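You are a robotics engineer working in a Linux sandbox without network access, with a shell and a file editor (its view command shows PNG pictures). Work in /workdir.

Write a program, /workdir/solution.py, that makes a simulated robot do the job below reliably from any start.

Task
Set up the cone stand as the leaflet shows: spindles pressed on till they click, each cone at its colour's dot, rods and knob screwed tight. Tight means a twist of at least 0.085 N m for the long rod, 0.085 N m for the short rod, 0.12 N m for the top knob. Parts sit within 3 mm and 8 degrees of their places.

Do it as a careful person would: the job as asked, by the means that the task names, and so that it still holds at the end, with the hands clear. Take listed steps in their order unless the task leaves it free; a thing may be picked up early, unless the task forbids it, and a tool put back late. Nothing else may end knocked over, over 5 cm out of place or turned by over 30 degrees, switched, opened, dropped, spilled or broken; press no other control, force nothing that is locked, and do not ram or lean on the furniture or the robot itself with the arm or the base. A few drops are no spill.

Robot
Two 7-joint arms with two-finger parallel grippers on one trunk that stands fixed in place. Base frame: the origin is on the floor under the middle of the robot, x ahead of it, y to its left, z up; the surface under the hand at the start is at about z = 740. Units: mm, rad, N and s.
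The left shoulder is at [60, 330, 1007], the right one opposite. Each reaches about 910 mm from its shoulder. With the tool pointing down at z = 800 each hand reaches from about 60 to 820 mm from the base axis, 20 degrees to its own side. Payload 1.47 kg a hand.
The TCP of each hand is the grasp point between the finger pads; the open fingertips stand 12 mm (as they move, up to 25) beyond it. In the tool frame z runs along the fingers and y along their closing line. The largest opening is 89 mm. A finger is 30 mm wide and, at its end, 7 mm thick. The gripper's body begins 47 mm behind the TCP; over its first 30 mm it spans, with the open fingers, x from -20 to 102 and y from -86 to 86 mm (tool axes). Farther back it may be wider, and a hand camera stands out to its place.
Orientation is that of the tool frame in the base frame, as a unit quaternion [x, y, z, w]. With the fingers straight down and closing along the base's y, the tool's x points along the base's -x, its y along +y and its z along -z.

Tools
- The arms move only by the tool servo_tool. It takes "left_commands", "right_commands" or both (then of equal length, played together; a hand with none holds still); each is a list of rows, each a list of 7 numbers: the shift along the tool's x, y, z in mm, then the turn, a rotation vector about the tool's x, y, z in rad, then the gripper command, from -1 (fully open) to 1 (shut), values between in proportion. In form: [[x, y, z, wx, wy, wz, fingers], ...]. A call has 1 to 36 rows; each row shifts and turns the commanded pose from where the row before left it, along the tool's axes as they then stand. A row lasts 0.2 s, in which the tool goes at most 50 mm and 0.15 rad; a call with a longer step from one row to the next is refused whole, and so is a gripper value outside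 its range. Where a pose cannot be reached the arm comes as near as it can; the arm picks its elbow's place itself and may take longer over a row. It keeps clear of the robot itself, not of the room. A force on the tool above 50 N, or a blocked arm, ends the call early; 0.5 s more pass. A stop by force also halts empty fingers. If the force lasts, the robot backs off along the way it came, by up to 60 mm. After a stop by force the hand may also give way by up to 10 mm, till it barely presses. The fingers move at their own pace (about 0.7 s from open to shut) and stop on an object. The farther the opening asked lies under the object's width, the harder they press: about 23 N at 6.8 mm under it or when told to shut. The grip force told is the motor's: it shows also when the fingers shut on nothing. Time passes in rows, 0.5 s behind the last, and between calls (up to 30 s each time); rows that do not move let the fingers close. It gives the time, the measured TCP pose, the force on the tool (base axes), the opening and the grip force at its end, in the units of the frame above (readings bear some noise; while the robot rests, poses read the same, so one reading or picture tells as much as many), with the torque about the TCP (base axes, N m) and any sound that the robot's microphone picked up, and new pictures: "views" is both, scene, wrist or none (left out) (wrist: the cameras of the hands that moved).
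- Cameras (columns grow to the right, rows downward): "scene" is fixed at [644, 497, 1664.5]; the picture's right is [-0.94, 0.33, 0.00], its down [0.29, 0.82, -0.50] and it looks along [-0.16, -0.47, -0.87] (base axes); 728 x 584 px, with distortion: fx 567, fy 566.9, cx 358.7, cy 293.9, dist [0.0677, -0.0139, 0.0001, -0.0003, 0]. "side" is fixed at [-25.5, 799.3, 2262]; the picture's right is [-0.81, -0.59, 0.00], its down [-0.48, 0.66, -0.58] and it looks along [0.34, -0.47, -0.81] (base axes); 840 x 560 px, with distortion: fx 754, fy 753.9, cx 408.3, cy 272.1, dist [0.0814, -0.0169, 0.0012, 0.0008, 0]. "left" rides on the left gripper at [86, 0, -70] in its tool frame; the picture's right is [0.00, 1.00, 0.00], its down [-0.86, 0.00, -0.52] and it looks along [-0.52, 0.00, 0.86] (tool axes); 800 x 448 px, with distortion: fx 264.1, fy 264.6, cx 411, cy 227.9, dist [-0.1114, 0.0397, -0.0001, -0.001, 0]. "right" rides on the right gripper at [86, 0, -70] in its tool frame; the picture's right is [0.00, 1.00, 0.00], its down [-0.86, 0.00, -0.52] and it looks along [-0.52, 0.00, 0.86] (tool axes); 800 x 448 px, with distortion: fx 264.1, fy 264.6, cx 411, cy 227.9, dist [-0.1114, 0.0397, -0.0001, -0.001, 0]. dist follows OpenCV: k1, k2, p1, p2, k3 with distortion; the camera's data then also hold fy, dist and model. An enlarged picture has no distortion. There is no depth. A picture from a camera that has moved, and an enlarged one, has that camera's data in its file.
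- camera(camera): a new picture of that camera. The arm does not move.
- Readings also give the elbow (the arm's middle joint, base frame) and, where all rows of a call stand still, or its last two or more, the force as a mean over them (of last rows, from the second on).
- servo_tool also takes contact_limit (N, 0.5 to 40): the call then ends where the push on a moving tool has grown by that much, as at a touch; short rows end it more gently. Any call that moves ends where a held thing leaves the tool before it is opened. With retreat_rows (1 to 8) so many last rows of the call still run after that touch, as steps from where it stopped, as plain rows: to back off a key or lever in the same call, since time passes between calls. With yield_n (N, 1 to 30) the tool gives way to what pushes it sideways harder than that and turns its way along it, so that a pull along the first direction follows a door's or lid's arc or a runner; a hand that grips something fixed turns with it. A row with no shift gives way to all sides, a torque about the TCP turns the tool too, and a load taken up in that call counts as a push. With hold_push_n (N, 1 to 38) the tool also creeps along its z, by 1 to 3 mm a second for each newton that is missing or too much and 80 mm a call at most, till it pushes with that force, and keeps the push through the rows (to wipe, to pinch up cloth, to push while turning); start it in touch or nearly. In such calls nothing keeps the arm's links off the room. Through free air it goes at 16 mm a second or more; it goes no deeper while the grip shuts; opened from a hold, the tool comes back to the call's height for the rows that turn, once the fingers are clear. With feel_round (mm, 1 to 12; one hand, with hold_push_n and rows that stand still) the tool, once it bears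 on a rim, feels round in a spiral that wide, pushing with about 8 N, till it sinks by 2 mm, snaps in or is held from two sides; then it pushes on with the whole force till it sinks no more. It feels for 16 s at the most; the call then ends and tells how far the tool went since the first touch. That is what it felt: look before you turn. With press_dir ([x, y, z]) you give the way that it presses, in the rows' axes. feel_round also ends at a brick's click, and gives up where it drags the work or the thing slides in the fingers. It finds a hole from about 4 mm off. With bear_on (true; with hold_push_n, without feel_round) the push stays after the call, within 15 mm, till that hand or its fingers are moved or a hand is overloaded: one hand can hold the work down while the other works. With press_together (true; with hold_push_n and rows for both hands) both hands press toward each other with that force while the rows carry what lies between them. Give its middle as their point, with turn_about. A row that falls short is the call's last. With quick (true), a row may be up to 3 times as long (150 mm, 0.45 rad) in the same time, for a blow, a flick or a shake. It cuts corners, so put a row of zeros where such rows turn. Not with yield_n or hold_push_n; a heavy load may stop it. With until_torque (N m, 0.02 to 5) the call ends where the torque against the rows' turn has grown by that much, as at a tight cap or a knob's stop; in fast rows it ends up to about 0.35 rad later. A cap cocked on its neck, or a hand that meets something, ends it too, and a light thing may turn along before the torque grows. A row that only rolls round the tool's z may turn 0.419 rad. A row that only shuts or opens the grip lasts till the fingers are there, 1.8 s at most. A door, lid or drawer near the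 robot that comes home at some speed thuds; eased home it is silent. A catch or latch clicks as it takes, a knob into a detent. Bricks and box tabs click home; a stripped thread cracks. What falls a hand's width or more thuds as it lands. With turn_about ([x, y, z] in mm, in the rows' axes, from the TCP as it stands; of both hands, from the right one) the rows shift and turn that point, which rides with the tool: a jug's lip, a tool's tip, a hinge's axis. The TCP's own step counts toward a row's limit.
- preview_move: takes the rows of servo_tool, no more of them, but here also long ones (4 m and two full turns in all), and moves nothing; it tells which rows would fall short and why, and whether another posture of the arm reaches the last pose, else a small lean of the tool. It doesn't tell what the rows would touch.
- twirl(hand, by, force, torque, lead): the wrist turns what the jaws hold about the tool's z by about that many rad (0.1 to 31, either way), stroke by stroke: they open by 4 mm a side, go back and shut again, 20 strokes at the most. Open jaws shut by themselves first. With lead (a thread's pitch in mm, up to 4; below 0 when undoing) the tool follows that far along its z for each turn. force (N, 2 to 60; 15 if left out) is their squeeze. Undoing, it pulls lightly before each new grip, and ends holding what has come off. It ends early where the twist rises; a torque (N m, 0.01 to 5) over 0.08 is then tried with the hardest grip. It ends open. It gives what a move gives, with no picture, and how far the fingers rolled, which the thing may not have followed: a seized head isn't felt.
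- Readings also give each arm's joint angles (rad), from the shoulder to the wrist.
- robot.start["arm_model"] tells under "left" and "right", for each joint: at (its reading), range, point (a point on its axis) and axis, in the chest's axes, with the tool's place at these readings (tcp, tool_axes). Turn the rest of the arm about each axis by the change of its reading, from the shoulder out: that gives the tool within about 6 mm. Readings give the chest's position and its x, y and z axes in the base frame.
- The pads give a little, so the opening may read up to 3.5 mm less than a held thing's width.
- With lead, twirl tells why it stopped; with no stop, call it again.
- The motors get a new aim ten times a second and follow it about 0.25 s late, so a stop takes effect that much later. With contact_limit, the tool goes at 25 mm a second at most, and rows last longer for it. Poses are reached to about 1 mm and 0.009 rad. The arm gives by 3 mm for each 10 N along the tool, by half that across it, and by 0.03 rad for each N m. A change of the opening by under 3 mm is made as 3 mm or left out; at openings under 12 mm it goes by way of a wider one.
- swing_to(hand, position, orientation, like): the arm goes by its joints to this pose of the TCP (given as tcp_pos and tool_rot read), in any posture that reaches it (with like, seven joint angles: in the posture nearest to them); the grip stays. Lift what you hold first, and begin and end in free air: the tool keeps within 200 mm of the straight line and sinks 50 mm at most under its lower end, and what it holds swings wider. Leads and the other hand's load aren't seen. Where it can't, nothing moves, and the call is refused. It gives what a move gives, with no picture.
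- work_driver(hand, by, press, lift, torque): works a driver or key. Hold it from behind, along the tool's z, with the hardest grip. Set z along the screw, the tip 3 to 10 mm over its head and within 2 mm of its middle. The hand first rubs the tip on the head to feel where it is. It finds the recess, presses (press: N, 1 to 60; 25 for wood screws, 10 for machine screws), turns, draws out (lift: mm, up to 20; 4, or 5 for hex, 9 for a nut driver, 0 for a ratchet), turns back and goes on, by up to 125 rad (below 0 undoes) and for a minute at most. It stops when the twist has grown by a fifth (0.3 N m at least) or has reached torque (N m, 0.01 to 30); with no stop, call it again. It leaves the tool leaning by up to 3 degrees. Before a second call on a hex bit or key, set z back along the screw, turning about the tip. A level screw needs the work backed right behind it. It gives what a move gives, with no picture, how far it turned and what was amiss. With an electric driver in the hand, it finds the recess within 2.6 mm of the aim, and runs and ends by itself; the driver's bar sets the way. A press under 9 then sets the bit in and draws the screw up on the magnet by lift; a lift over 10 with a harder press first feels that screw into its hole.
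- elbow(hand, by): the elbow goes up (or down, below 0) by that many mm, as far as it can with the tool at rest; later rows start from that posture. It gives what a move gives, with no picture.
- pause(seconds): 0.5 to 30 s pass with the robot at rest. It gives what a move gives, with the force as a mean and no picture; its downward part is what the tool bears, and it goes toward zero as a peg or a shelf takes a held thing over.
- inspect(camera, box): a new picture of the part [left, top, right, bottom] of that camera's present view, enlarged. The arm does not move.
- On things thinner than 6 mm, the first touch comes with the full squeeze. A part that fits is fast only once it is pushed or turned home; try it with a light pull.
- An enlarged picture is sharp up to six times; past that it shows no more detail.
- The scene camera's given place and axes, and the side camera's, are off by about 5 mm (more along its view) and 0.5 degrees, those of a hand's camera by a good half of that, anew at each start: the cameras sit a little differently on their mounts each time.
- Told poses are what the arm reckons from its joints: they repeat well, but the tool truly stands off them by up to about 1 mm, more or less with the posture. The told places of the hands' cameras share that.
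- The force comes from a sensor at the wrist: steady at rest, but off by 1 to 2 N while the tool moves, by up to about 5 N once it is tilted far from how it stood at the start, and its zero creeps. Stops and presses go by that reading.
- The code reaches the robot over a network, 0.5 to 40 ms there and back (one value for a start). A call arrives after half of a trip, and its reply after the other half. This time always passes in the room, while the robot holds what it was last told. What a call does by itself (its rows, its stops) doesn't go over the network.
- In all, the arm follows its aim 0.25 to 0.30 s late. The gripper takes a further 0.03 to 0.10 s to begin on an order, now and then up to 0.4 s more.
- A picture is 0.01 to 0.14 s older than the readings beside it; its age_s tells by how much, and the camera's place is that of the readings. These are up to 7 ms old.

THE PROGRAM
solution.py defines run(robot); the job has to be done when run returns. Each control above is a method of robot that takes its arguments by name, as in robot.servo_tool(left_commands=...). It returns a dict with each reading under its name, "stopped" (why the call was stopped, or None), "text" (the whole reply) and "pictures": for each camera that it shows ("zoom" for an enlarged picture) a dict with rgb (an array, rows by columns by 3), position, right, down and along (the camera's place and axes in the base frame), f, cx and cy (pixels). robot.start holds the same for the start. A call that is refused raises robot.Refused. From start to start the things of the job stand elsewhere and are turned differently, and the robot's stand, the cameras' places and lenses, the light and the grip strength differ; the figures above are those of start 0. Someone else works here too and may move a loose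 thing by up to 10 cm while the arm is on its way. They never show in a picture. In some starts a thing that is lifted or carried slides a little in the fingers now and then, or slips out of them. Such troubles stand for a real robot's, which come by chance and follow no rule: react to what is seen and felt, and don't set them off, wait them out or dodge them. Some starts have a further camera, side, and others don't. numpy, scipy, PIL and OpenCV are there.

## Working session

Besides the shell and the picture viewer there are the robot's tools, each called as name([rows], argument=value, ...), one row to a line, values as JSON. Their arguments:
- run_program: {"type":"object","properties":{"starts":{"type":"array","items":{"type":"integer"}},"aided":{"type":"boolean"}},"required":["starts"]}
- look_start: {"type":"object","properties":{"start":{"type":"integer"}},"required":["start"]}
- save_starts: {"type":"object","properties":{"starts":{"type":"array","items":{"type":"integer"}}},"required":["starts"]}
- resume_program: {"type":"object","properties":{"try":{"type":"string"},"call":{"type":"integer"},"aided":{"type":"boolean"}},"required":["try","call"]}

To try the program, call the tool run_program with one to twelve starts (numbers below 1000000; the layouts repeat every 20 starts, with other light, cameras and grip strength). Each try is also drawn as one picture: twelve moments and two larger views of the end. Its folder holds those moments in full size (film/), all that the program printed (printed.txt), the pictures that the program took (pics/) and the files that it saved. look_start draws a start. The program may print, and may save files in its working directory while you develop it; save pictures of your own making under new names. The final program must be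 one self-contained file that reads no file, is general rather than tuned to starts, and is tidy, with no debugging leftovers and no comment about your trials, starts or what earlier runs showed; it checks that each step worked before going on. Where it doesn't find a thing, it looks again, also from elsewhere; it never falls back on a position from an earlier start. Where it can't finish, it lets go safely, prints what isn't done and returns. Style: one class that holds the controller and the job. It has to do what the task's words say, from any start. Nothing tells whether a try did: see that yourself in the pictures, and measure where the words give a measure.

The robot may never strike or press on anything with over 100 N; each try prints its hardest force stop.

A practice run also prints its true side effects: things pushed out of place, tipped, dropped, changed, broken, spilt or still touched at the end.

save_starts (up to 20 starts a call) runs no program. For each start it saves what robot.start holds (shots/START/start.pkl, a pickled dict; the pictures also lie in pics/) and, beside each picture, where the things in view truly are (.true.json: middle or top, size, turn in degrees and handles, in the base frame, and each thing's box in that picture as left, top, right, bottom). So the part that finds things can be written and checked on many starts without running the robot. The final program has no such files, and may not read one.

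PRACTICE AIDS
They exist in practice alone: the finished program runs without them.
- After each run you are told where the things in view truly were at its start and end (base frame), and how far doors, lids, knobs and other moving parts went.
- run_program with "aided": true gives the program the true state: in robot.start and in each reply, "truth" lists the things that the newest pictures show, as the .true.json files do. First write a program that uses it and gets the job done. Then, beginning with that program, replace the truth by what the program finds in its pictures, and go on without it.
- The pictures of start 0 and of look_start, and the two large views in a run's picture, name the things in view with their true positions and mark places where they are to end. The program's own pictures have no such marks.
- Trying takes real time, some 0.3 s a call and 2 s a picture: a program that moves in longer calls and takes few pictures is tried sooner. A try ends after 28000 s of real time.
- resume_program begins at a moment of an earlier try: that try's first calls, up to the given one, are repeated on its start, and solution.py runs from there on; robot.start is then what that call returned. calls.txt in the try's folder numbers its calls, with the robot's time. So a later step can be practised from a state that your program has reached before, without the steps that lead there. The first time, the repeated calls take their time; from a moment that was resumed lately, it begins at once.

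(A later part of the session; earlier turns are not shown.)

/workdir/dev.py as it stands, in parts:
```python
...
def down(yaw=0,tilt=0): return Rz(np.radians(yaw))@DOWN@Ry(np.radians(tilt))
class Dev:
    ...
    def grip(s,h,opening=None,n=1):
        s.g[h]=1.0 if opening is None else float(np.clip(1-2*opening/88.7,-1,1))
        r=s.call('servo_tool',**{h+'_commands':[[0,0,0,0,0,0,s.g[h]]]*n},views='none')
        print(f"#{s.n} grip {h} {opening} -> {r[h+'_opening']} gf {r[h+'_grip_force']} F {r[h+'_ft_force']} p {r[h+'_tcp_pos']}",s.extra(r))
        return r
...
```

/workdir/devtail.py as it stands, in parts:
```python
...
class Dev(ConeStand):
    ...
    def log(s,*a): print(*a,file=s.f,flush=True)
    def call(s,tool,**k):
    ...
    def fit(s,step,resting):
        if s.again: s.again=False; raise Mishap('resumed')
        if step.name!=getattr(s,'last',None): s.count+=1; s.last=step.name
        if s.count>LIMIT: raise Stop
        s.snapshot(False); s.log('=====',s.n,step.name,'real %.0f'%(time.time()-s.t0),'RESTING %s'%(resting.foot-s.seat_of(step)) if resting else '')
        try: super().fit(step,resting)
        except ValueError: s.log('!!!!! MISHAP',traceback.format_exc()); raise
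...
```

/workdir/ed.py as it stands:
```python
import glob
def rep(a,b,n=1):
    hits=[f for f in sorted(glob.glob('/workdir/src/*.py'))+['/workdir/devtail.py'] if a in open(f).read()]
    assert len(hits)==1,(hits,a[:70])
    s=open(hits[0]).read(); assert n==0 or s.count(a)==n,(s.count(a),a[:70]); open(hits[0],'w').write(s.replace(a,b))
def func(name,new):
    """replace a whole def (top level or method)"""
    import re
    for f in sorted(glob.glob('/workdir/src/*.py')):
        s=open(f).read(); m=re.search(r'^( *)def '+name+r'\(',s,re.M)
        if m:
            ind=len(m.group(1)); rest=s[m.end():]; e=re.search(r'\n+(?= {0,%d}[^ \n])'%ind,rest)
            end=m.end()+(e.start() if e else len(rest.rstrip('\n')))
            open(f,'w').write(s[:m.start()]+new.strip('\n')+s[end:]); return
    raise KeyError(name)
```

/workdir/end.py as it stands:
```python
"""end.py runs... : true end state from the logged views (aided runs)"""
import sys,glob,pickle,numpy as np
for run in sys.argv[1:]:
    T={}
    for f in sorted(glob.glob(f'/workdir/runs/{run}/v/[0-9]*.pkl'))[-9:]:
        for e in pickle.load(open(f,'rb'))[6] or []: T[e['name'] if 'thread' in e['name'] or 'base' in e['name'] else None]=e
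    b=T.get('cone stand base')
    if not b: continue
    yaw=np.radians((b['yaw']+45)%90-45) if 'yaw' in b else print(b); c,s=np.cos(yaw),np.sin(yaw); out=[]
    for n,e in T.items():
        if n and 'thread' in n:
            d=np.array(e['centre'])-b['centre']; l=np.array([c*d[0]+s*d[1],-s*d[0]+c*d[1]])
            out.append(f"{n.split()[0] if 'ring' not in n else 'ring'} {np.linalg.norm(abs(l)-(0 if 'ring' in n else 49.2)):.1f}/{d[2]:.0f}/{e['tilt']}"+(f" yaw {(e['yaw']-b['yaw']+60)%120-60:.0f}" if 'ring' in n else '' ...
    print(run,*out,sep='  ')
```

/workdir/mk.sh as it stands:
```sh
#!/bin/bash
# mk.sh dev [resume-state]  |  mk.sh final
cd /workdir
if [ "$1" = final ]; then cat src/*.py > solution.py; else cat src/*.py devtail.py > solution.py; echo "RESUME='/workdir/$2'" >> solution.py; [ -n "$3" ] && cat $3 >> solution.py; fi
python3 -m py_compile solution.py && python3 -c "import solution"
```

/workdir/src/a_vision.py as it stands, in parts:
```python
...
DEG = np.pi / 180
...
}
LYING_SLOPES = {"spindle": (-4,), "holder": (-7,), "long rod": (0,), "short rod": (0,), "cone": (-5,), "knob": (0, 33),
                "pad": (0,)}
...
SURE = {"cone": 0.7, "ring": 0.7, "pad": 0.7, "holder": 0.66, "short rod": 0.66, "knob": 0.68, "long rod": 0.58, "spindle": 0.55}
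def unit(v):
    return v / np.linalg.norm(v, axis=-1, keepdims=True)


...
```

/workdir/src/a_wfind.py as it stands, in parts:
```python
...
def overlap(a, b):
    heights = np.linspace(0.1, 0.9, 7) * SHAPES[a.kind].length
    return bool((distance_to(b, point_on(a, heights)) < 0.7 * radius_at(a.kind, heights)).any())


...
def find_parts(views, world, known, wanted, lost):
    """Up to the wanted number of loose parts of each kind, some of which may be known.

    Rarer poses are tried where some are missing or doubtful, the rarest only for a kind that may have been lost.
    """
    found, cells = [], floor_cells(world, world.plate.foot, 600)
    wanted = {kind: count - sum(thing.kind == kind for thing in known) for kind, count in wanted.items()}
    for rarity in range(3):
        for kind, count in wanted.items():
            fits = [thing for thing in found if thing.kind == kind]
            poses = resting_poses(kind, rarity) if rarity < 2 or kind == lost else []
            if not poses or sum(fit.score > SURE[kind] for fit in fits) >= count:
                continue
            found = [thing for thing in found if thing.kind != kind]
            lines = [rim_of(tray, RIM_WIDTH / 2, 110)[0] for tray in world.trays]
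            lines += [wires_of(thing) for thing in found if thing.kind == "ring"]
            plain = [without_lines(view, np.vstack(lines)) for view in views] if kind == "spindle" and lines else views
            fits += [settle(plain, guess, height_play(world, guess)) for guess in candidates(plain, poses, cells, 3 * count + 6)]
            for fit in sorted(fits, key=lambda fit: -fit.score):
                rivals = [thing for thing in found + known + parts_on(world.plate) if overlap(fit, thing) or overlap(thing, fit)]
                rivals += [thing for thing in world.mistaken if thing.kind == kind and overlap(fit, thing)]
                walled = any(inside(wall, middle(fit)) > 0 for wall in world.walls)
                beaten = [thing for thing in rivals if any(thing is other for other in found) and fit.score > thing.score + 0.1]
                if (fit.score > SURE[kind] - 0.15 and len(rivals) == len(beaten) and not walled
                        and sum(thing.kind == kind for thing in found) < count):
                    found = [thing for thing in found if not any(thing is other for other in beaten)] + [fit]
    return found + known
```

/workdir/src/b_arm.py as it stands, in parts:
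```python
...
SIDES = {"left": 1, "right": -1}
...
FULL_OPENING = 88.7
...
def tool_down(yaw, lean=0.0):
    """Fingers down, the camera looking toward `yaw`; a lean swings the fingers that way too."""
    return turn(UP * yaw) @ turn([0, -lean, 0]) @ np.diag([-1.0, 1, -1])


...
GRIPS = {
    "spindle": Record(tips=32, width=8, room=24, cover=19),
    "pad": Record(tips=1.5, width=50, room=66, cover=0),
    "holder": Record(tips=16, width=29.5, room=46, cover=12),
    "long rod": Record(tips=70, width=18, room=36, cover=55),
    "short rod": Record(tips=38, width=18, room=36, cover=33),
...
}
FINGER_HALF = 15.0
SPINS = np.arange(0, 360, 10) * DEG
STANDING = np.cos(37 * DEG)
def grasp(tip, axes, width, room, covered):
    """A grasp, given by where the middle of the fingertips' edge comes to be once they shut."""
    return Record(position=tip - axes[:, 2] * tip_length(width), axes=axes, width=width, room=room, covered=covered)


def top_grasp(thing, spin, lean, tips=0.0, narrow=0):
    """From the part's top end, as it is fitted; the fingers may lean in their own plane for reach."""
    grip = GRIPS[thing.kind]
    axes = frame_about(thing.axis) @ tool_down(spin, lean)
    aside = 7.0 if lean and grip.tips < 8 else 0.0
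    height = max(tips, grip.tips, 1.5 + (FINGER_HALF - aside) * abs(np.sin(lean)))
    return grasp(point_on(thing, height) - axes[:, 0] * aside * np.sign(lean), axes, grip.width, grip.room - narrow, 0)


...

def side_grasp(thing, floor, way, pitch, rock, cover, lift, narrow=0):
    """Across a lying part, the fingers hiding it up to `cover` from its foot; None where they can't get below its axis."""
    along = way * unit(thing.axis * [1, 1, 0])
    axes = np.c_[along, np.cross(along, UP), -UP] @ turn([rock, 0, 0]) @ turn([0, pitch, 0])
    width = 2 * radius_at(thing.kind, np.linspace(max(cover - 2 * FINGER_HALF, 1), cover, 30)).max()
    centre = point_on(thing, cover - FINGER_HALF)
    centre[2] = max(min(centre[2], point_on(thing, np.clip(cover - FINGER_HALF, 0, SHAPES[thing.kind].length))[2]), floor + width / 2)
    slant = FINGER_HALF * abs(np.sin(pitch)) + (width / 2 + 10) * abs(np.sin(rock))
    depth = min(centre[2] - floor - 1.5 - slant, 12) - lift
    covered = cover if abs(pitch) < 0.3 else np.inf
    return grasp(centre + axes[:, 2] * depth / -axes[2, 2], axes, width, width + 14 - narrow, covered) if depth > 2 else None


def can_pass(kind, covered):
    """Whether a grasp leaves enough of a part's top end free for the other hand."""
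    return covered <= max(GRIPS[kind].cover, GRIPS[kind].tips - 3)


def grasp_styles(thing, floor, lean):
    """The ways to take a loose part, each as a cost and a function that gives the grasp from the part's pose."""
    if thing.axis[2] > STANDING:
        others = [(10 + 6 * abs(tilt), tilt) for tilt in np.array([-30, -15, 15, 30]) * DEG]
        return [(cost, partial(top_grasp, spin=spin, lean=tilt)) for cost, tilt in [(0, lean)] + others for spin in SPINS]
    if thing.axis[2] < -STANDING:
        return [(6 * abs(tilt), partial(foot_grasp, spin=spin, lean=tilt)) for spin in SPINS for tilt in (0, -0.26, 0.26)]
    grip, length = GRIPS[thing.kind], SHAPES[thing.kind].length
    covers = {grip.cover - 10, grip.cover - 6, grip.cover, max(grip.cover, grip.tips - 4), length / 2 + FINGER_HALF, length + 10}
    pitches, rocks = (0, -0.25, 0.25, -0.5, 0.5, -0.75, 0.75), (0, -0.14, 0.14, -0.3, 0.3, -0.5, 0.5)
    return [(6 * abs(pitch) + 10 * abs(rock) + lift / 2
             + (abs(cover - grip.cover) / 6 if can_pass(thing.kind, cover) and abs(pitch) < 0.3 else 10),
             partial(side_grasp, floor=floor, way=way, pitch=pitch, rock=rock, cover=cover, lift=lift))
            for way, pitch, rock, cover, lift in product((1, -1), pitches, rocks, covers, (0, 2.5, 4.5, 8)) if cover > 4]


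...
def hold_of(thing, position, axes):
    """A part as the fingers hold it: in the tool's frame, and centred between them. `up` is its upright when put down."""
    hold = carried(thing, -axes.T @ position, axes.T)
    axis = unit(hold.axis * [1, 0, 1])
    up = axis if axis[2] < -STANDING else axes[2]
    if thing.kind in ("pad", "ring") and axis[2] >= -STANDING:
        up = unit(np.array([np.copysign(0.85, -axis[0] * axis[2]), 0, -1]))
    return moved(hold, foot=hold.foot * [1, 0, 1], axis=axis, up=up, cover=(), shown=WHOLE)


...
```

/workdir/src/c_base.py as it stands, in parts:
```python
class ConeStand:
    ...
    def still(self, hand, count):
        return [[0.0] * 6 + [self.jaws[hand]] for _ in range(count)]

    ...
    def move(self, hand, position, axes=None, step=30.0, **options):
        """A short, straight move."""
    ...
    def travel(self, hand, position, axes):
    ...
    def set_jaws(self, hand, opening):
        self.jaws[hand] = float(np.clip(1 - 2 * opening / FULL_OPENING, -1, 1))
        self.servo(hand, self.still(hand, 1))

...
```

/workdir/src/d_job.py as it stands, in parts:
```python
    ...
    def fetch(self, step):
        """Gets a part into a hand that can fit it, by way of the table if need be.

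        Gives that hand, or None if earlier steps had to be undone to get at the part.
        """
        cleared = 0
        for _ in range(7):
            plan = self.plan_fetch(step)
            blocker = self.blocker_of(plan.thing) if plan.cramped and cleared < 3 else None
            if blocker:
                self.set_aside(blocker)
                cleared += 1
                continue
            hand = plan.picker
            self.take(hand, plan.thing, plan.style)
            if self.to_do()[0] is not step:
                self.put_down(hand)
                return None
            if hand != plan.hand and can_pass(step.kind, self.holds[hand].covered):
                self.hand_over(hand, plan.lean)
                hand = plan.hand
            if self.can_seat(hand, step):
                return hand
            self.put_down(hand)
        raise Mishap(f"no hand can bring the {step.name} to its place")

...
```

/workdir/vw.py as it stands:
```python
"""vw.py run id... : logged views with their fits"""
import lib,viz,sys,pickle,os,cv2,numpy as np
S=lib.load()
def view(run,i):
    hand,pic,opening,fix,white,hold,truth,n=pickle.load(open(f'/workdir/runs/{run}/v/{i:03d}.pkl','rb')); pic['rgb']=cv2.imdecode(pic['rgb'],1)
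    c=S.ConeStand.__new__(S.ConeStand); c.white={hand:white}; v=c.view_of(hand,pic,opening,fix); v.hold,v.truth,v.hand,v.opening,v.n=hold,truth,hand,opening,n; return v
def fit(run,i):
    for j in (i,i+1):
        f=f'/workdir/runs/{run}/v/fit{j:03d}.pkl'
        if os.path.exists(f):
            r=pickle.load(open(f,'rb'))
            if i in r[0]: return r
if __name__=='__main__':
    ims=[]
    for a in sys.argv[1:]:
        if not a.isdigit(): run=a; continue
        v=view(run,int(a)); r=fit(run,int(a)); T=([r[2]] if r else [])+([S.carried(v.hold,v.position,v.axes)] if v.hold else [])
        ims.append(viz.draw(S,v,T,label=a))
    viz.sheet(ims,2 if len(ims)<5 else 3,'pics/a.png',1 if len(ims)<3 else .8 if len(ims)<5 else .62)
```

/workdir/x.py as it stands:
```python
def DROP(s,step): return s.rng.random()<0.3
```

```bash
cd /workdir && ls runs | tail -4; W=190 ./lg 029_start1 | grep -E '=====|MISHAP|settle|plan|rise|REFUSED|put_down|set_aside|SHORTFALL|FORCED|^    ' | head -40; echo; W=190 ./lg 030_start3 | grep -E '=====|MISHAP|settle|plan|rise|REFUSED|put_down|set_aside|SHORTFALL|FORCED|^    ' | head -70
```

```text
028_start7
029_start1
030_start3
031_start13
!!!!! MISHAP 2137 resumed
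===== recover 2137
  settle knob [378,379] play 1.5 d [ 1.1  0.  -0.6] axis [-0.07,0.02,1.0] score 0.20 
===== survey 2146
    knob  [ 430.7 -113.1  755.4] [-0.01,-0.01,1.0] 0.76 
===== 2274 knob real 66 
  plan left left [ 430.7 -113.1  755.4] [-0.01,-0.01,1.0] cost 1.2 {'spin': 1.05,'lean': 0.52,'narrow': 0.0} lean 0 
  settle knob [406,407] play 3.0 d [-0.4 -2.1 -2.9] axis [0.02,-0.0,1.0] score 0.77 
  put_down
  plan right right [442.5 168.1 746.5] [-0.0,-0.0,1.0] cost 0.0 {'spin': 4.01,'lean': 0.0,'narrow': 0.0} lean 0 
  settle knob [408] play 0.0 d [-1.   0.2  0. ] axis [-0.0,-0.0,1.0] score 0.77 
  settle short rod [410] play 0 d [-0.3  0.3  0. ] axis [0.0,-0.0,1.0] score 0.49 
  rise 5.5 xy [-0.  -0.5]
  settle cone [412,413] play 0 d [-0.2  0.7  0.1] axis [-0.0,0.0,1.0] score 0.59 blue
  settle cone [412,413] play 0 d [ 0.8 -2.9  0. ] axis [0.0,-0.0,1.0] score 0.58 green
  settle cone [412,413] play 0 d [ 0.7  0.5 -0. ] axis [-0.0,0.0,1.0] score 0.90 red
  settle cone [412,413] play 0 d [-0.3  0.2  0. ] axis [0.0,-0.0,1.0] score 0.86 yellow
  settle ring [412,413] play 0 d [ 0.2 -1.3  0.1] axis [0.0,-0.0,1.0] score 0.64 
  settle knob [412,413] play 0 d [ 0.5 -0.6  0.1] axis [0.0,0.0,1.0] score 0.69 

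!!!!! MISHAP 1939 resumed
===== recover 1939
  settle knob [320,321] play 1.5 d [2.7 3.2 1.8] axis [-0.14,-0.11,0.98] score 0.22 
===== survey 1961
    knob  [595.6  25.5 761.9] [0.9,0.28,0.34] 0.72 
===== 2087 knob real 86 
  plan right left [595.6  25.5 761.9] [0.9,0.28,0.34] cost inf {} lean 0 CRAMPED
  set_aside ring  [602.8  76.2 911.1]
  settle ring [348] play 0.0 d [ 0.9  0.4 -0. ] axis [-0.0,0.0,1.0] score 0.83 
  put_down
  plan right left [595.6  25.5 761.9] [0.9,0.28,0.34] cost 22.4 {'floor': 753.27,'way': 1.0,'pitch': 0.25,'rock': -0.14,'cover': 28.0,'lift': 0.0,'narrow': 0.0} lean 0 CRAMPED
  set_aside cone red [555.4  25.3 762.3]
  settle cone [349] play 0.0 d [-0.5  0.5  0. ] axis [-0.0,0.0,1.0] score 0.96 red
  put_down
  plan left right [595.6  25.5 761.9] [0.9,0.28,0.34] cost 4.1 {'floor': 753.27,'way': 1.0,'pitch': 0.5,'rock': 0.0,'cover': 28.0,'lift': 0.0,'narrow': 0.0} lean 0 
  settle knob [350,351] play 0.7 d [-0.1  1.2 -0.8] axis [0.9,0.27,0.35] score 0.83 
  put_down
===== 2166 cone for the red corner real 155 
  plan right right [443.4  36.7 739.3] [-0.0,0.0,1.0] cost 0.0 {'spin': 3.84,'lean': 0.0,'narrow': 0.0} lean 0 
  settle cone [352] play 0.0 d [ 0. -0.  0.] axis [-0.0,0.0,1.0] score 0.97 red
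  settle holder [354] play 0 d [-0.4  0.3  0. ] axis [-0.0,-0.0,1.0] score 0.91 
  rise 0.2 xy [ 0.7 -0.7]
  rise 0.0 xy [ 0.8 -0.2]
  settle cone [355] play 0 d [ 1.1 -0.5  0.1] axis [-0.0,-0.0,1.0] score 0.97 red
  rise -0.1 xy [0.4 0.7]
  settle cone [356] play 0 d [0.7 0.4 0. ] axis [-0.0,-0.0,1.0] score 0.97 red
===== 2212 ring real 184 
  plan left left [ 462.9 -203.9  745.3] [0.0,-0.0,1.0] cost 0.0 {'spin': 2.27,'lean': 0.0,'narrow': 0.0} lean 0 
  settle ring [357] play 0.0 d [0.3 1.1 0. ] axis [0.0,-0.0,1.0] score 0.85 
  settle short rod [359] play 0 d [-0.1 -0.1 -0. ] axis [0.0,-0.0,1.0] score 0.92 
  rise -0.5 xy [ 0.4 -0.4]
  settle ring [360] play 0 d [ 1.2  0.2 -0. ] axis [-0.0,0.0,1.0] score 0.79 
===== 2246 knob real 206 
  plan right left [ 564.4 -116.1  755.1] [-0.16,-0.92,0.35] cost 1.7 {'floor': 745.27,'way': 1.0,'pitch': 0.0,'rock': 0.0,'cover': 6.0,'lift': 0.0,'narrow': 0.0} lean 0 
  settle knob [361,362] play 0.7 d [ 0.3 -0.  -0.1] axis [-0.16,-0.93,0.34] score 0.85 
REFUSED swing_to it found no way there; nothing moved
  settle knob [363,364] play 2.0 d [-0.4  3.6  3.4] axis [0.0,0.81,0.59] score 0.80 
!!!!! MISHAP 2287 the fingers met something beside the knob
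===== recover 2287
  put_down
  settle knob [366,367] play 1.5 d [ 2.5 -0.4  1.8] axis [-0.15,0.06,0.99] score 0.21 
===== survey 2314
    knob  [442.8  22.9 739.2] [-0.0,-0.0,1.0] 0.72 
===== 2442 knob real 295 
  plan left left [442.8  22.9 739.2] [-0.0,-0.0,1.0] cost 0.0 {'spin': 2.44,'lean': 0.0,'narrow': 0.0} lean 0 
  settle knob [394] play 0.0 d [ 0.5  4.3 -0. ] axis [-0.0,-0.0,1.0] score 0.36 
  settle knob [395,396] play 6.0 d [-6.   8.7 -6.9] axis [0.34,-0.27,0.9] score 0.29 
!!!!! MISHAP 2456 the knob isn't where it was
===== recover 2456
  settle knob [398,399] play 1.5 d [ 3.  -0.   1.4] axis [-0.18,0.11,0.98] score 0.22 
===== survey 2479
===== 2607 knob real 436 
!!!!! MISHAP 2607 no knob is in sight
===== recover 2607
  settle knob [427,428] play 1.5 d [3.1 1.  1.1] axis [-0.16,0.01,0.99] score 0.22 
===== survey 2625
    knob  [443.2  23.1 739.3] [0.0,-0.0,1.0] 0.72 
===== 2751 knob real 500 
  plan left left [443.2  23.1 739.3] [0.0,-0.0,1.0] cost 0.0 {'spin': 2.44,'lean': 0.0,'narrow': 0.0} lean 0 
  settle knob [455] play 0.0 d [-0.   4.1 -0. ] axis [0.0,-0.0,1.0] score 0.36 
  settle knob [456,457] play 6.0 d [-6.6  8.5 -7.2] axis [0.35,-0.26,0.9] score 0.30 
!!!!! MISHAP 2765 the knob isn't where it was
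===== recover 2765
  settle knob [459,460] play 1.5 d [ 3.9 -2.3  1.7] axis [-0.18,0.1,0.98] score 0.21 
===== survey 2788
===== 2915 knob real 644 
!!!!! MISHAP 2915 no knob is in sight
===== recover 2915
  settle knob [488,489] play 1.5 d [ 3.  -0.9  1.8] axis [-0.16,0.13,0.98] score 0.21 
===== survey 2933
```

```bash
cd /workdir && python3 end.py 029_start1 031_start13; W=170 ./lg 030_start3 2255 2300; python3 vw.py 030_start3 361 363 364 394 395 396
```

```text
029_start1  yellow 1.5/58/0  red 0.6/58/0  green 2.0/58/0  blue 1.8/58/0  ring 1.0/168/0 yaw -1
031_start13  yellow 1.1/58/0  red 1.3/58/0  green 0.3/58/0  blue 1.1/58/0  ring 0.0/168/0 yaw -1
2257 servo r [506.4,-97.9,859.5] F [0.3,-0.4,-0.7] Tz 0.0 o 32.8 j 2.227 t 2878
2259 servo r [566.1,-107.2,835.7] F [0.6,-0.3,-0.5] Tz 0.0 o 32.8 j 2.154 t 2879
  settle knob [361,362] play 0.7 d [ 0.3 -0.  -0.1] axis [-0.16,-0.93,0.34] score 0.85 
2260 servo r [565.7,-107.6,835.3] F [0.1,-0.2,-0.4] Tz 0.0 o 32.8 j 2.155 t 2880
2262 servo r [566.8,-107.5,834.9] F [0.3,-0.2,-0.9] Tz 0.0 o 32.8 j 2.154 t 2882
2263 servo r [565.9,-107.8,835.2] F [0.4,-0.3,-0.8] Tz 0.01 o 32.8 j 2.152 t 2882
2264 servo r [565.8,-107.5,836.0] F [0.6,-0.3,-0.7] Tz 0.01 o 32.8 j 2.155 t 2883
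2265 servo r [566.5,-107.8,771.6] F [0.4,-0.3,-0.8] Tz 0.01 o 32.8 j 2.15 t 2887 cont=5
2266 servo r [566.5,-107.8,771.6] F [0.4,-0.6,-0.9] Tz 0.0 o 19.6 j 2.15 t 2888
2267 servo r [566.3,-108.0,801.7] F [0.5,-0.4,-0.7] Tz 0.0 o 19.6 j 2.15 t 2890 cont=6
2268 swing r [520.4,-79.2,845.8] F [0.5,-0.4,-1.1] Tz 0.02 o 19.6 j [0.4,0.3,0.0,2.1,0.2,0.7,1.0] t 2892
2269 swing r [475.4,-50.6,890.2] F [0.4,-0.3,-1.0] Tz 0.03 o 19.6 j [0.4,0.1,0.1,2.2,0.4,0.7,-0.2] t 2894
2270 swing r [429.6,-22.0,933.9] F [0.3,-0.4,-0.8] Tz 0.03 o 19.6 j [0.5,-0.1,0.1,2.3,0.6,0.7,-1.4] t 2896
2272 servo l [399.7,370.2,1059.8] F [1.0,-0.2,0.3] Tz 0.0 o 45.6 j -0.117 t 2899
2273 swing l [448.2,276.0,1021.3] F [1.1,-0.3,0.3] Tz -0.03 o 45.6 j [0.0,-0.3,0.0,2.2,0.2,1.2,-0.1] t 2901
2274 swing l [497.0,182.5,982.5] F [1.6,-0.5,0.9] Tz -0.1 o 45.6 j [0.1,-0.1,0.1,2.1,0.4,1.1,-0.2] t 2902
REFUSED swing_to it found no way there; nothing moved
2275 servo l [431.0,53.2,982.8] F [3.8,1.5,1.1] Tz -0.24 o 45.6 j -0.26 t 2904
2278 servo l [429.3,112.3,957.4] F [2.4,-1.3,0.8] Tz -0.27 o 45.6 j -0.396 t 2906
2280 servo l [430.7,53.1,982.8] F [2.8,1.3,0.4] Tz -0.27 o 45.6 j -0.26 t 2907
  settle knob [363,364] play 2.0 d [-0.4  3.6  3.4] axis [0.0,0.81,0.59] score 0.80 
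2281 servo l [429.5,59.9,972.9] F [2.8,-1.7,1.2] Tz -0.35 o 45.6 j -0.476 t 2908
2282 servo l [429.6,59.9,972.8] F [2.7,-1.6,0.9] Tz -0.35 o 45.6 j -0.475 t 2909
2283 servo l [429.7,61.0,972.7] F [2.7,-1.6,1.2] Tz -0.35 o 45.6 j -0.483 t 2910
2284 servo l [429.9,37.9,956.1] F [3.0,-0.5,0.9] Tz -0.34 o 45.6 j -0.525 t 2912 cont=5 STOP 10 (left hand): the force on the 
2285 servo l [430.2,34.5,953.7] F [2.4,-0.6,1.1] Tz -0.34 o 45.6 j -0.532 t 2914 cont=5 STOP 4 (left hand): the force on the t
2286 servo l [430.6,32.1,952.1] F [2.9,-0.2,1.2] Tz -0.36 o 45.6 j -0.538 t 2915 cont=5 STOP 4 (left hand): the force on the t
2287 servo l [429.4,67.6,978.5] F [2.6,-1.6,1.4] Tz -0.34 o 45.6 j -0.475 t 2916
!!!!! MISHAP 2287 the fingers met something beside the knob
===== recover 2287
  put_down
2288 swing l [419.3,169.3,1005.3] F [2.5,-0.9,0.7] Tz -0.23 o 45.6 j [0.1,-0.4,0.0,2.4,0.7,1.1,-0.3] t 2919
2289 swing l [410.1,269.0,1033.4] F [1.6,-0.6,1.1] Tz -0.07 o 45.6 j [-0.0,-0.4,0.0,2.3,0.3,1.3,-0.2] t 2920
2290 swing l [399.6,370.5,1059.9] F [0.9,0.1,0.3] Tz 0.0 o 45.6 j [-0.1,-0.5,0.0,2.2,0.0,1.4,-0.1] t 2921
2292 swing r [434.7,1.6,795.9] F [0.7,-0.3,-0.8] Tz 0.01 o 19.6 j [0.7,0.4,0.0,2.1,-0.0,0.7,-0.3] t 2924
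2294 servo r [434.6,1.7,765.1] F [0.6,-0.4,-0.7] Tz 0.01 o 19.6 j -0.318 t 2928 cont=4 STOP 10 (right hand): the force on the
2295 servo r [434.6,1.7,765.1] F [0.2,-0.5,-0.6] Tz 0.01 o 35.1 j -0.318 t 2929
2296 servo r [434.5,1.4,825.0] F [0.4,-0.4,-0.8] Tz 0.0 o 35.1 j -0.316 t 2930
2297 swing r [434.8,2.1,909.4] F [0.6,-0.4,-0.8] Tz 0.01 o 35.1 j [0.7,0.2,0.0,2.0,-0.0,1.0,-0.3] t 2931
2298 swing r [434.3,1.2,994.7] F [0.4,-0.2,-0.8] Tz 0.01 o 35.1 j [0.7,0.1,0.0,1.9,-0.0,1.2,-0.3] t 2932
2299 swing r [479.7,23.9,1014.4] F [0.5,-0.6,-1.1] Tz 0.01 o 35.1 j [0.7,0.1,0.0,1.8,-0.1,1.1,0.3] t 2934
2300 swing r [524.3,47.6,1035.5] F [0.4,-0.5,-0.9] Tz 0.04 o 35.1 j [0.8,0.2,-0.0,1.7,-0.2,0.9,0.8] t 2935
```

View /workdir/pics/a.png

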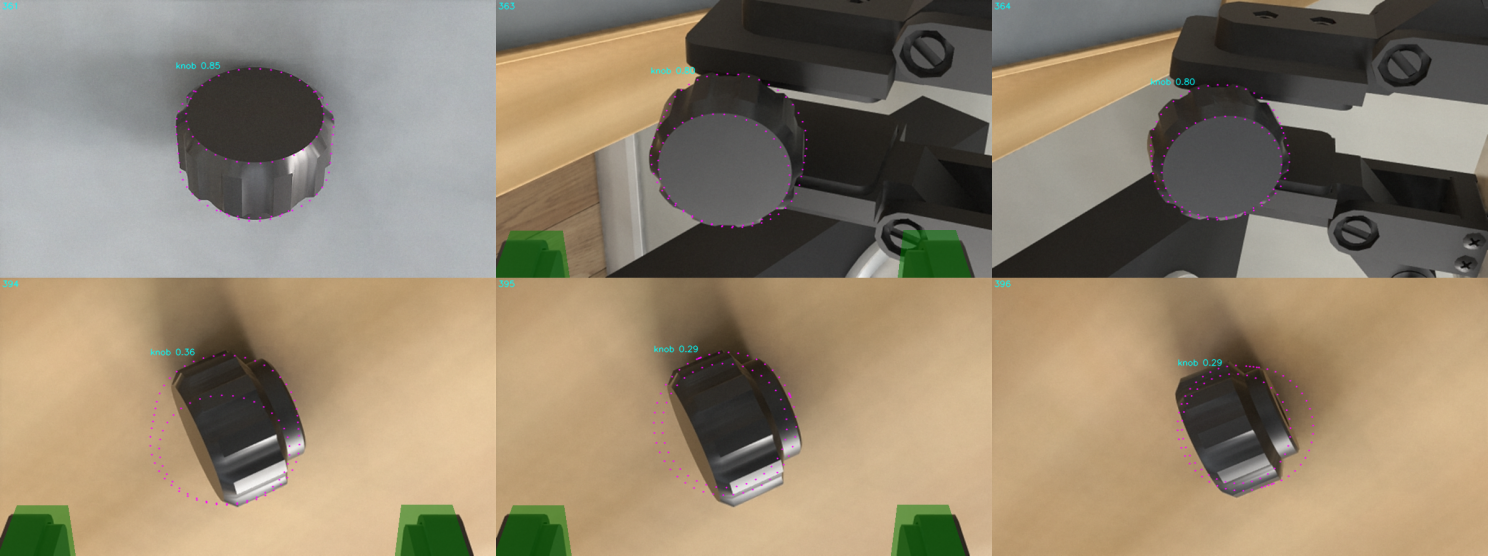

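```bash
cd /workdir && python3 - <<'EOF'
from ed import *
rep('''            if not poses or sum(fit.score > SURE[kind] for fit in fits) >= count:
                continue
''','''            if not poses or sum(fit.score > SURE[kind] + 0.15 * (kind == lost and rarity == 1) for fit in fits) >= count:
                continue
''')
rep('''                rivals += [thing for thing in world.mistaken if thing.kind == kind and overlap(fit, thing)]
''','''                rivals += [thing for thing in world.mistaken
                           if thing.kind == kind and thing.axis @ fit.axis > 0.9 and overlap(fit, thing)]
''')
rep('''    covered = cover if abs(pitch) < 0.3 else np.inf
''','''    covered = cover if leaves_top_free(thing.kind, cover, pitch) else np.inf
''')
rep('''def can_pass(kind, covered):
    """Whether a grasp leaves enough of a part's top end free for the other hand."""
    return covered <= max(GRIPS[kind].cover, GRIPS[kind].tips - 3)


''','')
rep('''def side_grasp(thing, floor''','''def leaves_top_free(kind, cover, pitch):
    """Whether a grasp across a part leaves enough of its top end for the other hand."""
    return kind not in SQUAT and abs(pitch) < 0.3 and cover <= max(GRIPS[kind].cover, GRIPS[kind].tips - 3)


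def side_grasp(thing, floor''')
rep('''FINGER_HALF = 15.0
''','''SQUAT = ("pad", "ring", "knob")
FINGER_HALF = 15.0
''')
rep('''(abs(cover - grip.cover) / 6 if can_pass(thing.kind, cover) and abs(pitch) < 0.3 else 10),''','''(abs(cover - grip.cover) / 6 if leaves_top_free(thing.kind, cover, pitch) else 10 + (cover < length / 2)),''')
rep('''            if hand != plan.hand and can_pass(step.kind, self.holds[hand].covered):''','''            if hand != plan.hand and self.holds[hand].covered < np.inf:''')
rep('''    if thing.kind in ("pad", "ring") and axis[2] >= -STANDING:
        up = unit(np.array([np.copysign(0.85, -axis[0] * axis[2]), 0, -1]))
''','''    if thing.kind in SQUAT and axis[2] >= -STANDING:
        up = unit(np.array([np.copysign(0.85, axis[0]), 0, -1]))
''')
rep('''    """A part as the fingers hold it: in the tool's frame, and centred between them. `up` is its upright when put down."""
''','''    """A part as the fingers hold it: in the tool's frame, and centred between them.

    `up` is its upright when put down; a squat part that lay is tilted then, so that it tips onto its foot.
    """
''')
rep('''"knob": (0, 33),''','''"knob": (0, 20, 33),''')
EOF
grep -n "can_pass" src/*.py; grep -n "covered" src/*.py; cat slips.py | head -30
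```

```text
src/b_arm.py:201:def grasp(tip, axes, width, room, covered):
src/b_arm.py:203:    return Record(position=tip - axes[:, 2] * tip_length(width), axes=axes, width=width, room=room, covered=covered)
src/b_arm.py:236:    covered = cover if leaves_top_free(thing.kind, cover, pitch) else np.inf
src/b_arm.py:237:    return grasp(centre + axes[:, 2] * depth / -axes[2, 2], axes, width, width + 14 - narrow, covered) if depth > 2 else None
src/d_job.py:191:        cloud, tips = self.obstacles(), hold.covered + 3
src/d_job.py:232:        self.holds[hand] = moved(hold_of(thing, position, axes), width=self.opening(hand), covered=grip.covered)
src/d_job.py:285:        thing, hinge = moved(thing, shown=(thing.covered, np.inf)), self.pose(giver)[1][:, 1]
src/d_job.py:357:            if hand != plan.hand and self.holds[hand].covered < np.inf:
import sys,glob,re
for f in sorted(glob.glob('runs/02[2-9]*/log.txt')+glob.glob('runs/0[3-9]*/log.txt')):
    L=open(f).read().split('\n'); steps=sum(l.startswith('=====') and 'real' in l for l in L)
    for i,l in enumerate(L):
        if 'MISHAP' in l and ('slipped' in l or 'slid' in l) and not any('FORCED' in x for x in L[i-4:i]):
            P=[]
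            for x in L[i-1::-1]:
                m=re.match(r'\d+ (\w+) ([lr]) \[([^\]]*)\].* t (\d+)',x)
                if m: P.append((m[1][:2]+m[2],[round(float(v)) for v in m[3].split(',')],m[4]))
                if 'cont=5' in x or len(P)>14: break
            print(f[5:-8],l.split('the ')[1][:14],len(P),P[-1][1:],'->',P[1][1:],P[0][1:])
```

```bash
cd /workdir && python3 - <<'EOF'
from ed import *
rep('''"knob": (0, 20, 33),''','''"knob": (0, 20),''')
rep('''axes, grip.width, grip.room - narrow, 0)''','''axes, grip.width, grip.room - narrow, np.inf)''')
rep('''    """A grasp, given by where the middle of the fingertips' edge comes to be once they shut."""''','''    """A grasp, given by where the middle of the fingertips' edge comes to be once they shut.

    `covered` is how far from its foot the fingers hide the part; infinite if the other hand can't take it over.
    """''')
EOF
cat > x1.py <<'EOF'
TOSSES=[95,120,70,130]
_ss=Dev.sight_seat
def toss(s,hand,step):
    if step.kind=='knob' and TOSSES:
        a=TOSSES.pop(0)*DEG; side=SIDES[hand]; t=[t for t in s.world.trays if (t.foot[1]-s.world.plate.foot[1])*side>0][0]
        A=tool_down(0,min(a,100*DEG)); p=np.r_[max(t.foot[0],520),t.foot[1],900]
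        s.travel(hand,p,A); s.log('  FORCED DROP toss',a/DEG)
        if a>100*DEG: s.move(hand,p,tool_down(0,a))
        s.jaws[hand]=1-2*45/FULL_OPENING; s.call('servo_tool',views='none',**{hand+'_commands':s.still(hand,3)})
        s.set_jaws(hand,0)
    return _ss(s,hand,step)
Dev.sight_seat=toss
EOF
grep "=====.*knob" runs/026_start0/log.txt runs/026_start5/log.txt runs/026_start14/log.txt runs/031_start13/log.txt
```

```text
runs/026_start0/log.txt:===== 1194 knob real 927 
runs/026_start5/log.txt:===== 1187 knob real 932 
runs/026_start5/log.txt:===== 1364 knob real 1011 
runs/026_start14/log.txt:===== 929 knob real 737 
runs/031_start13/log.txt:===== 1316 knob real 309 
```

```bash
cd /workdir && python3 - <<'EOF'
import re
s=open('x1.py').read()
s=s.replace("TOSSES=[95,120,70,130]","TOSSES=[95,135,70]")
open('x1.py','w').write(s)
EOF
./mk.sh dev 026_start14:929,026_start0:1194,030_start3:2246 x1.py; ls runs/026_start14/st/929.pkl runs/026_start0/st/1194.pkl
```

```text
runs/026_start0/st/1194.pkl
runs/026_start14/st/929.pkl
```

resume_program(try="026_start14", call=929, aided=true)

```text
start 14: the program ran to its end; ended at 2075 s after 696 calls; force stops 0; side effects: none; picture: runs/032_start14/film.png
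truly, at the start (base frame, mm): cone stand base middle [498.0, -125.0, 752.0], turned -88.0 degrees; cone pad middle [349.0, 267.0, 750.0], turned -91.0 degrees; cone holder middle [429.0, 265.0, 763.0], turned -91.0 degrees; yellow thread cone middle [601.0, -453.0, 787.0], turned -165.0 degrees; cone pad middle [347.0, 189.0, 750.0], turned -91.0 degrees; cone holder middle [428.0, 94.0, 763.0], turned 81.0 degrees; red thread cone middle [572.0, -284.0, 787.0], turned -101.0 degrees; cone pad middle [345.0, 111.0, 750.0], turned -91.0 degrees; cone holder middle [599.0, 95.0, 757.0], turned 110.0 degrees; green thread cone middle [465.0, -547.0, 793.0], turned -88.0 degrees; cone pad middle [344.0, 33.0, 750.0], turned -91.0 degrees; cone holder middle [424.0, 31.0, 763.0], turned -91.0 degrees; blue thread cone middle [660.0, -363.0, 787.0], turned -176.0 degrees; thread guide ring middle [318.0, -505.0, 755.0], turned -88.0 degrees; cone spindle middle [499.0, 263.0, 775.0], turned -91.0 degrees; cone spindle middle [623.0, 227.0, 746.0], turned 132.0 degrees
truly, at the end (base frame, mm): cone stand base middle [497.0, -125.0, 752.0], turned -88.0 degrees; cone pad middle [447.0, -77.0, 758.0], turned -50.0 degrees; cone holder middle [447.0, -78.0, 783.0], turned -133.0 degrees; yellow thread cone middle [448.0, -79.0, 810.0], turned -165.0 degrees; cone pad middle [545.0, -74.0, 758.0], turned -69.0 degrees; cone holder middle [548.0, -172.0, 783.0], turned 50.0 degrees; red thread cone middle [451.0, -176.0, 810.0], turned -101.0 degrees; cone pad middle [548.0, -172.0, 758.0], turned -72.0 degrees; cone holder middle [450.0, -176.0, 783.0], turned 91.0 degrees; green thread cone middle [544.0, -76.0, 810.0], turned -153.0 degrees; cone pad middle [450.0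, -176.0, 758.0], turned -161.0 degrees; cone holder middle [544.0, -75.0, 783.0], turned -87.0 degrees; blue thread cone middle [548.0, -172.0, 810.0], turned -76.0 degrees; thread guide ring middle [497.0, -125.0, 920.0], turned -46.0 degrees; cone spindle middle [545.0, -75.0, 783.0], turned -117.0 degrees; cone spindle middle [548.0, -173.0, 783.0], turned 124.0 degrees
Trouble: the knob slipped out of the fingers.
Trouble: the knob slipped out of the fingers.
Trouble: the knob slipped out of the fingers.
The cone stand is set up.
calls 1621 views 227 real 566
```

```bash
cd /workdir && python3 end.py 026_start14 032_start14; W=190 ./lg 032_start14 | grep -E '=====|MISHAP|settle|plan|rise|REFUSED|put_down|set_aside|SHORTFALL|FORCED|^    ' | head -70; W=130 ./lg 032_start14 1570 | grep -v settle | tail -55
```

```text
026_start14  yellow 2.4/58/0  red 1.7/58/0  green 2.4/58/0  blue 0.5/58/0  ring 0.0/168/0 yaw -1
032_start14  yellow 2.4/58/0  red 1.5/58/0  green 1.9/58/0  blue 0.5/58/0  ring 0.0/168/0 yaw 42
===== 929 knob real 0 
  plan right right [ 314.7 -383.1  746. ] [0.0,0.0,1.0] cost 1.3 {'spin': 2.97,'lean': 0.0,'narrow': 0.0} lean 0 
  settle knob [121] play 0.0 d [ 0.   0.2 -0. ] axis [-0.0,0.0,1.0] score 0.74 
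REFUSED swing_to it found no way there; nothing moved
REFUSED swing_to it found no way there; nothing moved
  FORCED DROP toss 95.0
!!!!! MISHAP 948 the knob slipped out of the fingers
===== recover 948
  settle knob [123,124] play 1.5 d [-1.5 -0.9  2. ] axis [0.07,0.04,1.0] score 0.19 
===== survey 960
    knob  [ 303.  -564.2  756.5] [-0.92,-0.32,0.23] 0.71 
===== 1089 knob real 100 
  plan right left [ 303.  -564.2  756.5] [-0.92,-0.32,0.23] cost 14.1 {'floor': 745.97,'way': -1.0,'pitch': 0.0,'rock': 0.0,'cover': 24.0,'lift': 4.5,'narrow': 0.0} lean 0 
  settle knob [151,152] play 0.7 d [ 0.1 -0.5 -0.5] axis [-0.92,-0.24,0.32] score 0.79 
  put_down
  plan right right [456.2  60.3 750.8] [0.09,-0.5,0.86] cost 13.4 {'spin': 4.89,'lean': 0.52,'narrow': 0.0} lean 0 
  settle knob [153,154] play 0.7 d [-3.9  2.9 -0.7] axis [0.04,-0.38,0.93] score 0.13 
  settle knob [155,156] play 6.0 d [-3.2  3.4 -3.6] axis [-0.02,0.04,1.0] score 0.52 
  put_down
  plan left left [457.6  55.  746. ] [0.0,0.0,1.0] cost 0.0 {'spin': 2.62,'lean': 0.0,'narrow': 0.0} lean 0 
  settle knob [157] play 0.0 d [-1.1 -0.8  0. ] axis [0.0,0.0,1.0] score 0.86 
REFUSED swing_to it found no way there; nothing moved
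  FORCED DROP toss 135.0
!!!!! MISHAP 1163 the knob slipped out of the fingers
===== recover 1163
  settle knob [159,160] play 1.5 d [-0.3  0.1 -1.4] axis [0.05,0.02,1.0] score 0.20 
===== survey 1177
    knob  [489.1 140.9 756. ] [-0.94,0.01,0.34] 0.71 
===== 1305 knob real 270 
  plan left right [489.1 140.9 756. ] [-0.94,0.01,0.34] cost 11.0 {'floor': 745.97,'way': -1.0,'pitch': 0.0,'rock': 0.0,'cover': 24.0,'lift': 0.0,'narrow': 0.0} lean 0 
  settle knob [187,188] play 0.7 d [ 0.9 -0.8  0.3] axis [-0.93,0.01,0.38] score 0.80 
  put_down
  plan right right [461.4  54.1 750.3] [-0.44,0.16,0.89] cost 0.2 {'spin': 2.79,'lean': 0.0,'narrow': 0.0} lean 0 
  settle knob [189,190] play 0.7 d [3.4 1.7 0.1] axis [-0.29,-0.01,0.96] score 0.24 
  settle knob [191,192] play 6.0 d [ 3.4  0.1 -5.6] axis [-0.03,0.04,1.0] score 0.74 
REFUSED swing_to it found no way there; nothing moved
  FORCED DROP toss 70.0
!!!!! MISHAP 1368 the knob slipped out of the fingers
===== recover 1368
  settle knob [194,195] play 1.5 d [0.1 0.4 1.7] axis [-0.03,0.03,1.0] score 0.19 
===== survey 1380
    knob  [ 551.7 -437.3  740. ] [0.0,-0.0,1.0] 0.81 
===== 1511 knob real 397 
  plan right right [ 551.7 -437.3  740. ] [0.0,-0.0,1.0] cost 0.0 {'spin': 2.97,'lean': 0.0,'narrow': 0.0} lean 0 
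  settle knob [222] play 0.0 d [0.9 0.8 0. ] axis [0.0,-0.0,1.0] score 0.80 
  settle short rod [224] play 0 d [0.5 0.1 0. ] axis [-0.0,0.0,1.0] score 0.56 
  rise 5.3 xy [-0.   0.1]
  settle cone [226,227] play 0 d [-0.2 -0.1 -0. ] axis [0.0,0.0,1.0] score 0.63 blue
  settle cone [226,227] play 0 d [-1.5 -1.7 -0.1] axis [-0.0,0.0,1.0] score 0.62 green
  settle cone [226,227] play 0 d [ 0.3 -0.8 -0. ] axis [-0.0,-0.0,1.0] score 0.92 red
  settle cone [226,227] play 0 d [ 0.6 -1.5  0. ] axis [0.0,-0.0,1.0] score 0.69 yellow
  settle ring [226,227] play 0 d [-0.2 -0.6 -0. ] axis [0.0,0.0,1.0] score 0.46 
  settle knob [226,227] play 0 d [-0.8 -0.7 -0. ] axis [0.0,-0.0,1.0] score 0.73 
1570 servo r [496.4,-124.8,957.8] F [-0.2,-0.3,0.8] Tz 0.01 o 37.5 j 2.386 t 2002 hardest press of base,trunk or arm so far: 37 N 
1571 servo r [497.0,-123.6,957.9] F [-0.1,-0.4,1.0] Tz 0.01 o 37.5 j -2.81 t 2005 hardest press of base,trunk or arm so far: 37 N 
1572 servo r [497.7,-123.7,957.4] F [-0.2,-0.4,0.5] Tz 0.01 o 37.5 j -2.805 t 2006 hardest press of base,trunk or arm so far: 37 N
1573 servo r [497.2,-124.5,958.8] F [-0.3,-0.1,0.8] Tz 0.0 o 37.5 j -2.822 t 2007 hardest press of base,trunk or arm so far: 37 N 
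1574 servo r [497.1,-124.5,958.7] F [-0.2,-0.1,0.8] Tz 0.01 o 37.5 j -2.824 t 2007 hardest press of base,trunk or arm so far: 37 N
1575 servo r [497.1,-124.5,958.8] F [-0.2,-0.9,1.1] Tz -0.01 o 27.2 j -2.813 t 2008 hardest press of base,trunk or arm so far: 37 
1576 servo r [497.3,-124.9,957.9] F [0.3,-0.4,1.3] Tz 0.02 o 27.2 j 2.428 t 2019 hold=3 unti=0.06 hardest press of base,trunk or a
1577 servo r [497.2,-124.9,957.9] F [0.1,-0.3,0.7] Tz 0.01 o 38.1 j 2.428 t 2020 hardest press of base,trunk or arm so far: 37 N s
1578 servo r [497.3,-124.9,957.1] F [-0.1,-0.4,0.8] Tz 0.01 o 38.1 j -2.775 t 2023 hardest press of base,trunk or arm so far: 37 N
1579 servo r [497.5,-123.5,957.4] F [-0.3,-0.4,0.6] Tz 0.01 o 38.1 j -2.775 t 2024 hardest press of base,trunk or arm so far: 37 N
1580 servo r [497.7,-124.7,958.8] F [0.1,-0.3,0.7] Tz 0.01 o 38.1 j -2.786 t 2025 hardest press of base,trunk or arm so far: 37 N 
1581 servo r [496.8,-124.8,957.2] F [0.0,-0.5,0.7] Tz 0.01 o 38.1 j -2.777 t 2026 hardest press of base,trunk or arm so far: 37 N 
1582 servo r [496.7,-124.9,958.3] F [0.1,-0.5,0.6] Tz 0.0 o 27.7 j -2.777 t 2027 hardest press of base,trunk or arm so far: 37 N s
1583 servo r [497.7,-125.2,957.9] F [0.5,-0.7,1.3] Tz -0.05 o 27.7 j 1.117 t 2034 hold=3 unti=0.06 hardest press of base,trunk or 
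1584 servo r [497.7,-125.1,957.9] F [0.2,-0.5,0.7] Tz 0.06 o 27.7 j 1.159 t 2035 hardest press of base,trunk or arm so far: 37 N s
1585 servo r [497.8,-125.2,957.9] F [0.2,-0.4,0.9] Tz 0.07 o 27.7 j 1.208 t 2036 hardest press of base,trunk or arm so far: 37 N s
1586 servo r [497.9,-125.2,957.9] F [-0.1,-0.5,1.0] Tz 0.08 o 27.7 j 1.257 t 2037 hardest press of base,trunk or arm so far: 37 N 
1587 servo r [498.1,-125.2,957.9] F [-0.4,-0.5,0.9] Tz 0.09 o 27.7 j 1.309 t 2038 hardest press of base,trunk or arm so far: 37 N 
1588 servo r [498.0,-125.3,957.9] F [-0.6,-0.5,0.8] Tz 0.13 o 27.7 j 1.361 t 2038 hardest press of base,trunk or arm so far: 37 N 
1589 servo r [497.9,-125.3,957.9] F [-0.5,-0.4,1.0] Tz 0.12 o 27.7 j 1.405 t 2040 hardest press of base,trunk or arm so far: 37 N 
1590 servo r [497.8,-125.4,957.9] F [-0.4,-0.8,0.9] Tz 0.12 o 27.7 j 1.459 t 2040 hardest press of base,trunk or arm so far: 37 N 
1591 servo r [497.8,-125.4,957.9] F [-0.9,-0.7,0.7] Tz 0.15 o 27.2 j 1.506 t 2041 hardest press of base,trunk or arm so far: 37 N 
1592 servo r [497.8,-125.5,957.9] F [-0.3,-0.5,0.6] Tz 0.16 o 27.2 j 1.553 t 2042 hardest press of base,trunk or arm so far: 37 N 
1593 servo r [497.7,-125.5,957.9] F [-0.3,-0.3,0.6] Tz 0.18 o 27.2 j 1.606 t 2043 hardest press of base,trunk or arm so far: 37 N 
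1594 servo r [497.7,-125.5,957.9] F [-0.2,-0.2,0.7] Tz 0.01 o 38.4 j 1.616 t 2044 hardest press of base,trunk or arm so far: 37 N 
1595 servo r [497.7,-125.5,957.9] F [-0.3,-0.2,0.7] Tz 0.01 o 46.5 j 1.616 t 2045 hardest press of base,trunk or arm so far: 37 N 
1596 servo r [497.5,-125.6,1002.2] F [0.0,-0.5,0.4] Tz 0.01 o 46.5 j 1.611 t 2046 hardest press of base,trunk or arm so far: 37 N 
1597 swing r [457.9,-139.4,1018.8] F [-0.5,-0.5,0.5] Tz 0.02 o 46.5 j [0.5,-0.3,0.0,2.2,-0.0,1.0,1.1] t 2048 hardest press of base
1598 swing r [418.0,-154.4,1034.9] F [-0.6,-1.2,0.1] Tz 0.05 o 46.5 j [0.5,-0.5,-0.0,2.4,-0.1,0.9,0.6] t 2049 hardest press of bas
1601 swing r [409.6,-262.7,1048.1] F [0.0,-0.6,0.3] Tz 0.02 o 46.5 j [0.2,-0.6,0.0,2.4,0.0,1.2,0.2] t 2052 hardest press of base,t
1602 swing r [400.2,-370.5,1060.0] F [-0.4,-0.5,0.2] Tz 0.01 o 46.5 j [-0.1,-0.5,-0.0,2.2,-0.0,1.4,-0.1] t 2054 hardest press of b
1604 swing l [397.4,256.1,1048.5] F [-0.4,-0.4,0.4] Tz -0.01 o 43.7 j [0.2,-0.6,0.0,2.4,0.0,1.2,0.1] t 2056 hardest press of base,
1605 swing l [393.6,144.9,1036.6] F [-0.9,-0.1,0.7] Tz 0.01 o 43.7 j [0.5,-0.6,-0.0,2.4,-0.1,1.0,0.5] t 2058 hardest press of base
1606 swing l [390.2,31.7,1025.5] F [-0.9,-0.2,0.7] Tz 0.01 o 43.7 j [0.8,-0.4,-0.0,2.4,-0.3,0.7,0.9] t 2059 hardest press of base,
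1607 swing l [387.2,-80.9,1013.5] F [-0.8,-0.1,0.6] Tz 0.01 o 43.7 j [0.9,-0.1,0.0,2.2,-0.5,0.6,1.4] t 2060 hardest press of base,
1610 swing l [390.2,31.9,1025.7] F [-1.1,0.3,0.8] Tz 0.0 o 43.7 j [0.8,-0.4,-0.0,2.4,-0.2,0.7,0.9] t 2063 hardest press of base,tr
1611 swing l [393.7,144.8,1037.5] F [-0.5,-0.1,1.0] Tz -0.01 o 43.7 j [0.5,-0.6,-0.0,2.4,-0.0,1.0,0.5] t 2064 hardest press of bas
1612 swing l [396.6,257.8,1048.1] F [-0.8,-0.2,0.4] Tz 0.0 o 43.7 j [0.2,-0.6,0.0,2.4,0.0,1.2,0.1] t 2065 hardest press of base,tr
1613 swing l [400.0,369.7,1060.0] F [-0.4,-0.1,0.5] Tz -0.01 o 43.7 j [-0.1,-0.5,-0.0,2.2,-0.0,1.4,-0.1] t 2066 hardest press of b
1615 swing r [396.1,-267.8,1037.6] F [-0.4,-0.5,0.2] Tz 0.02 o 46.5 j [0.1,-0.7,0.0,2.5,0.1,1.1,0.1] t 2069 hardest press of base,
1616 swing r [393.3,-166.3,1014.5] F [-0.3,-1.0,0.1] Tz 0.07 o 46.5 j [0.5,-0.8,-0.0,2.8,-0.1,0.6,0.6] t 2070 hardest press of bas
1619 swing r [397.0,-268.6,1037.4] F [-0.1,-0.6,0.3] Tz 0.03 o 46.5 j [0.1,-0.7,0.0,2.5,0.1,1.1,0.1] t 2073 hardest press of base,
1620 swing r [400.7,-370.5,1059.8] F [0.0,-0.7,1.0] Tz 0.01 o 46.5 j [-0.1,-0.5,-0.0,2.2,0.0,1.4,-0.1] t 2074 hardest press of bas
```

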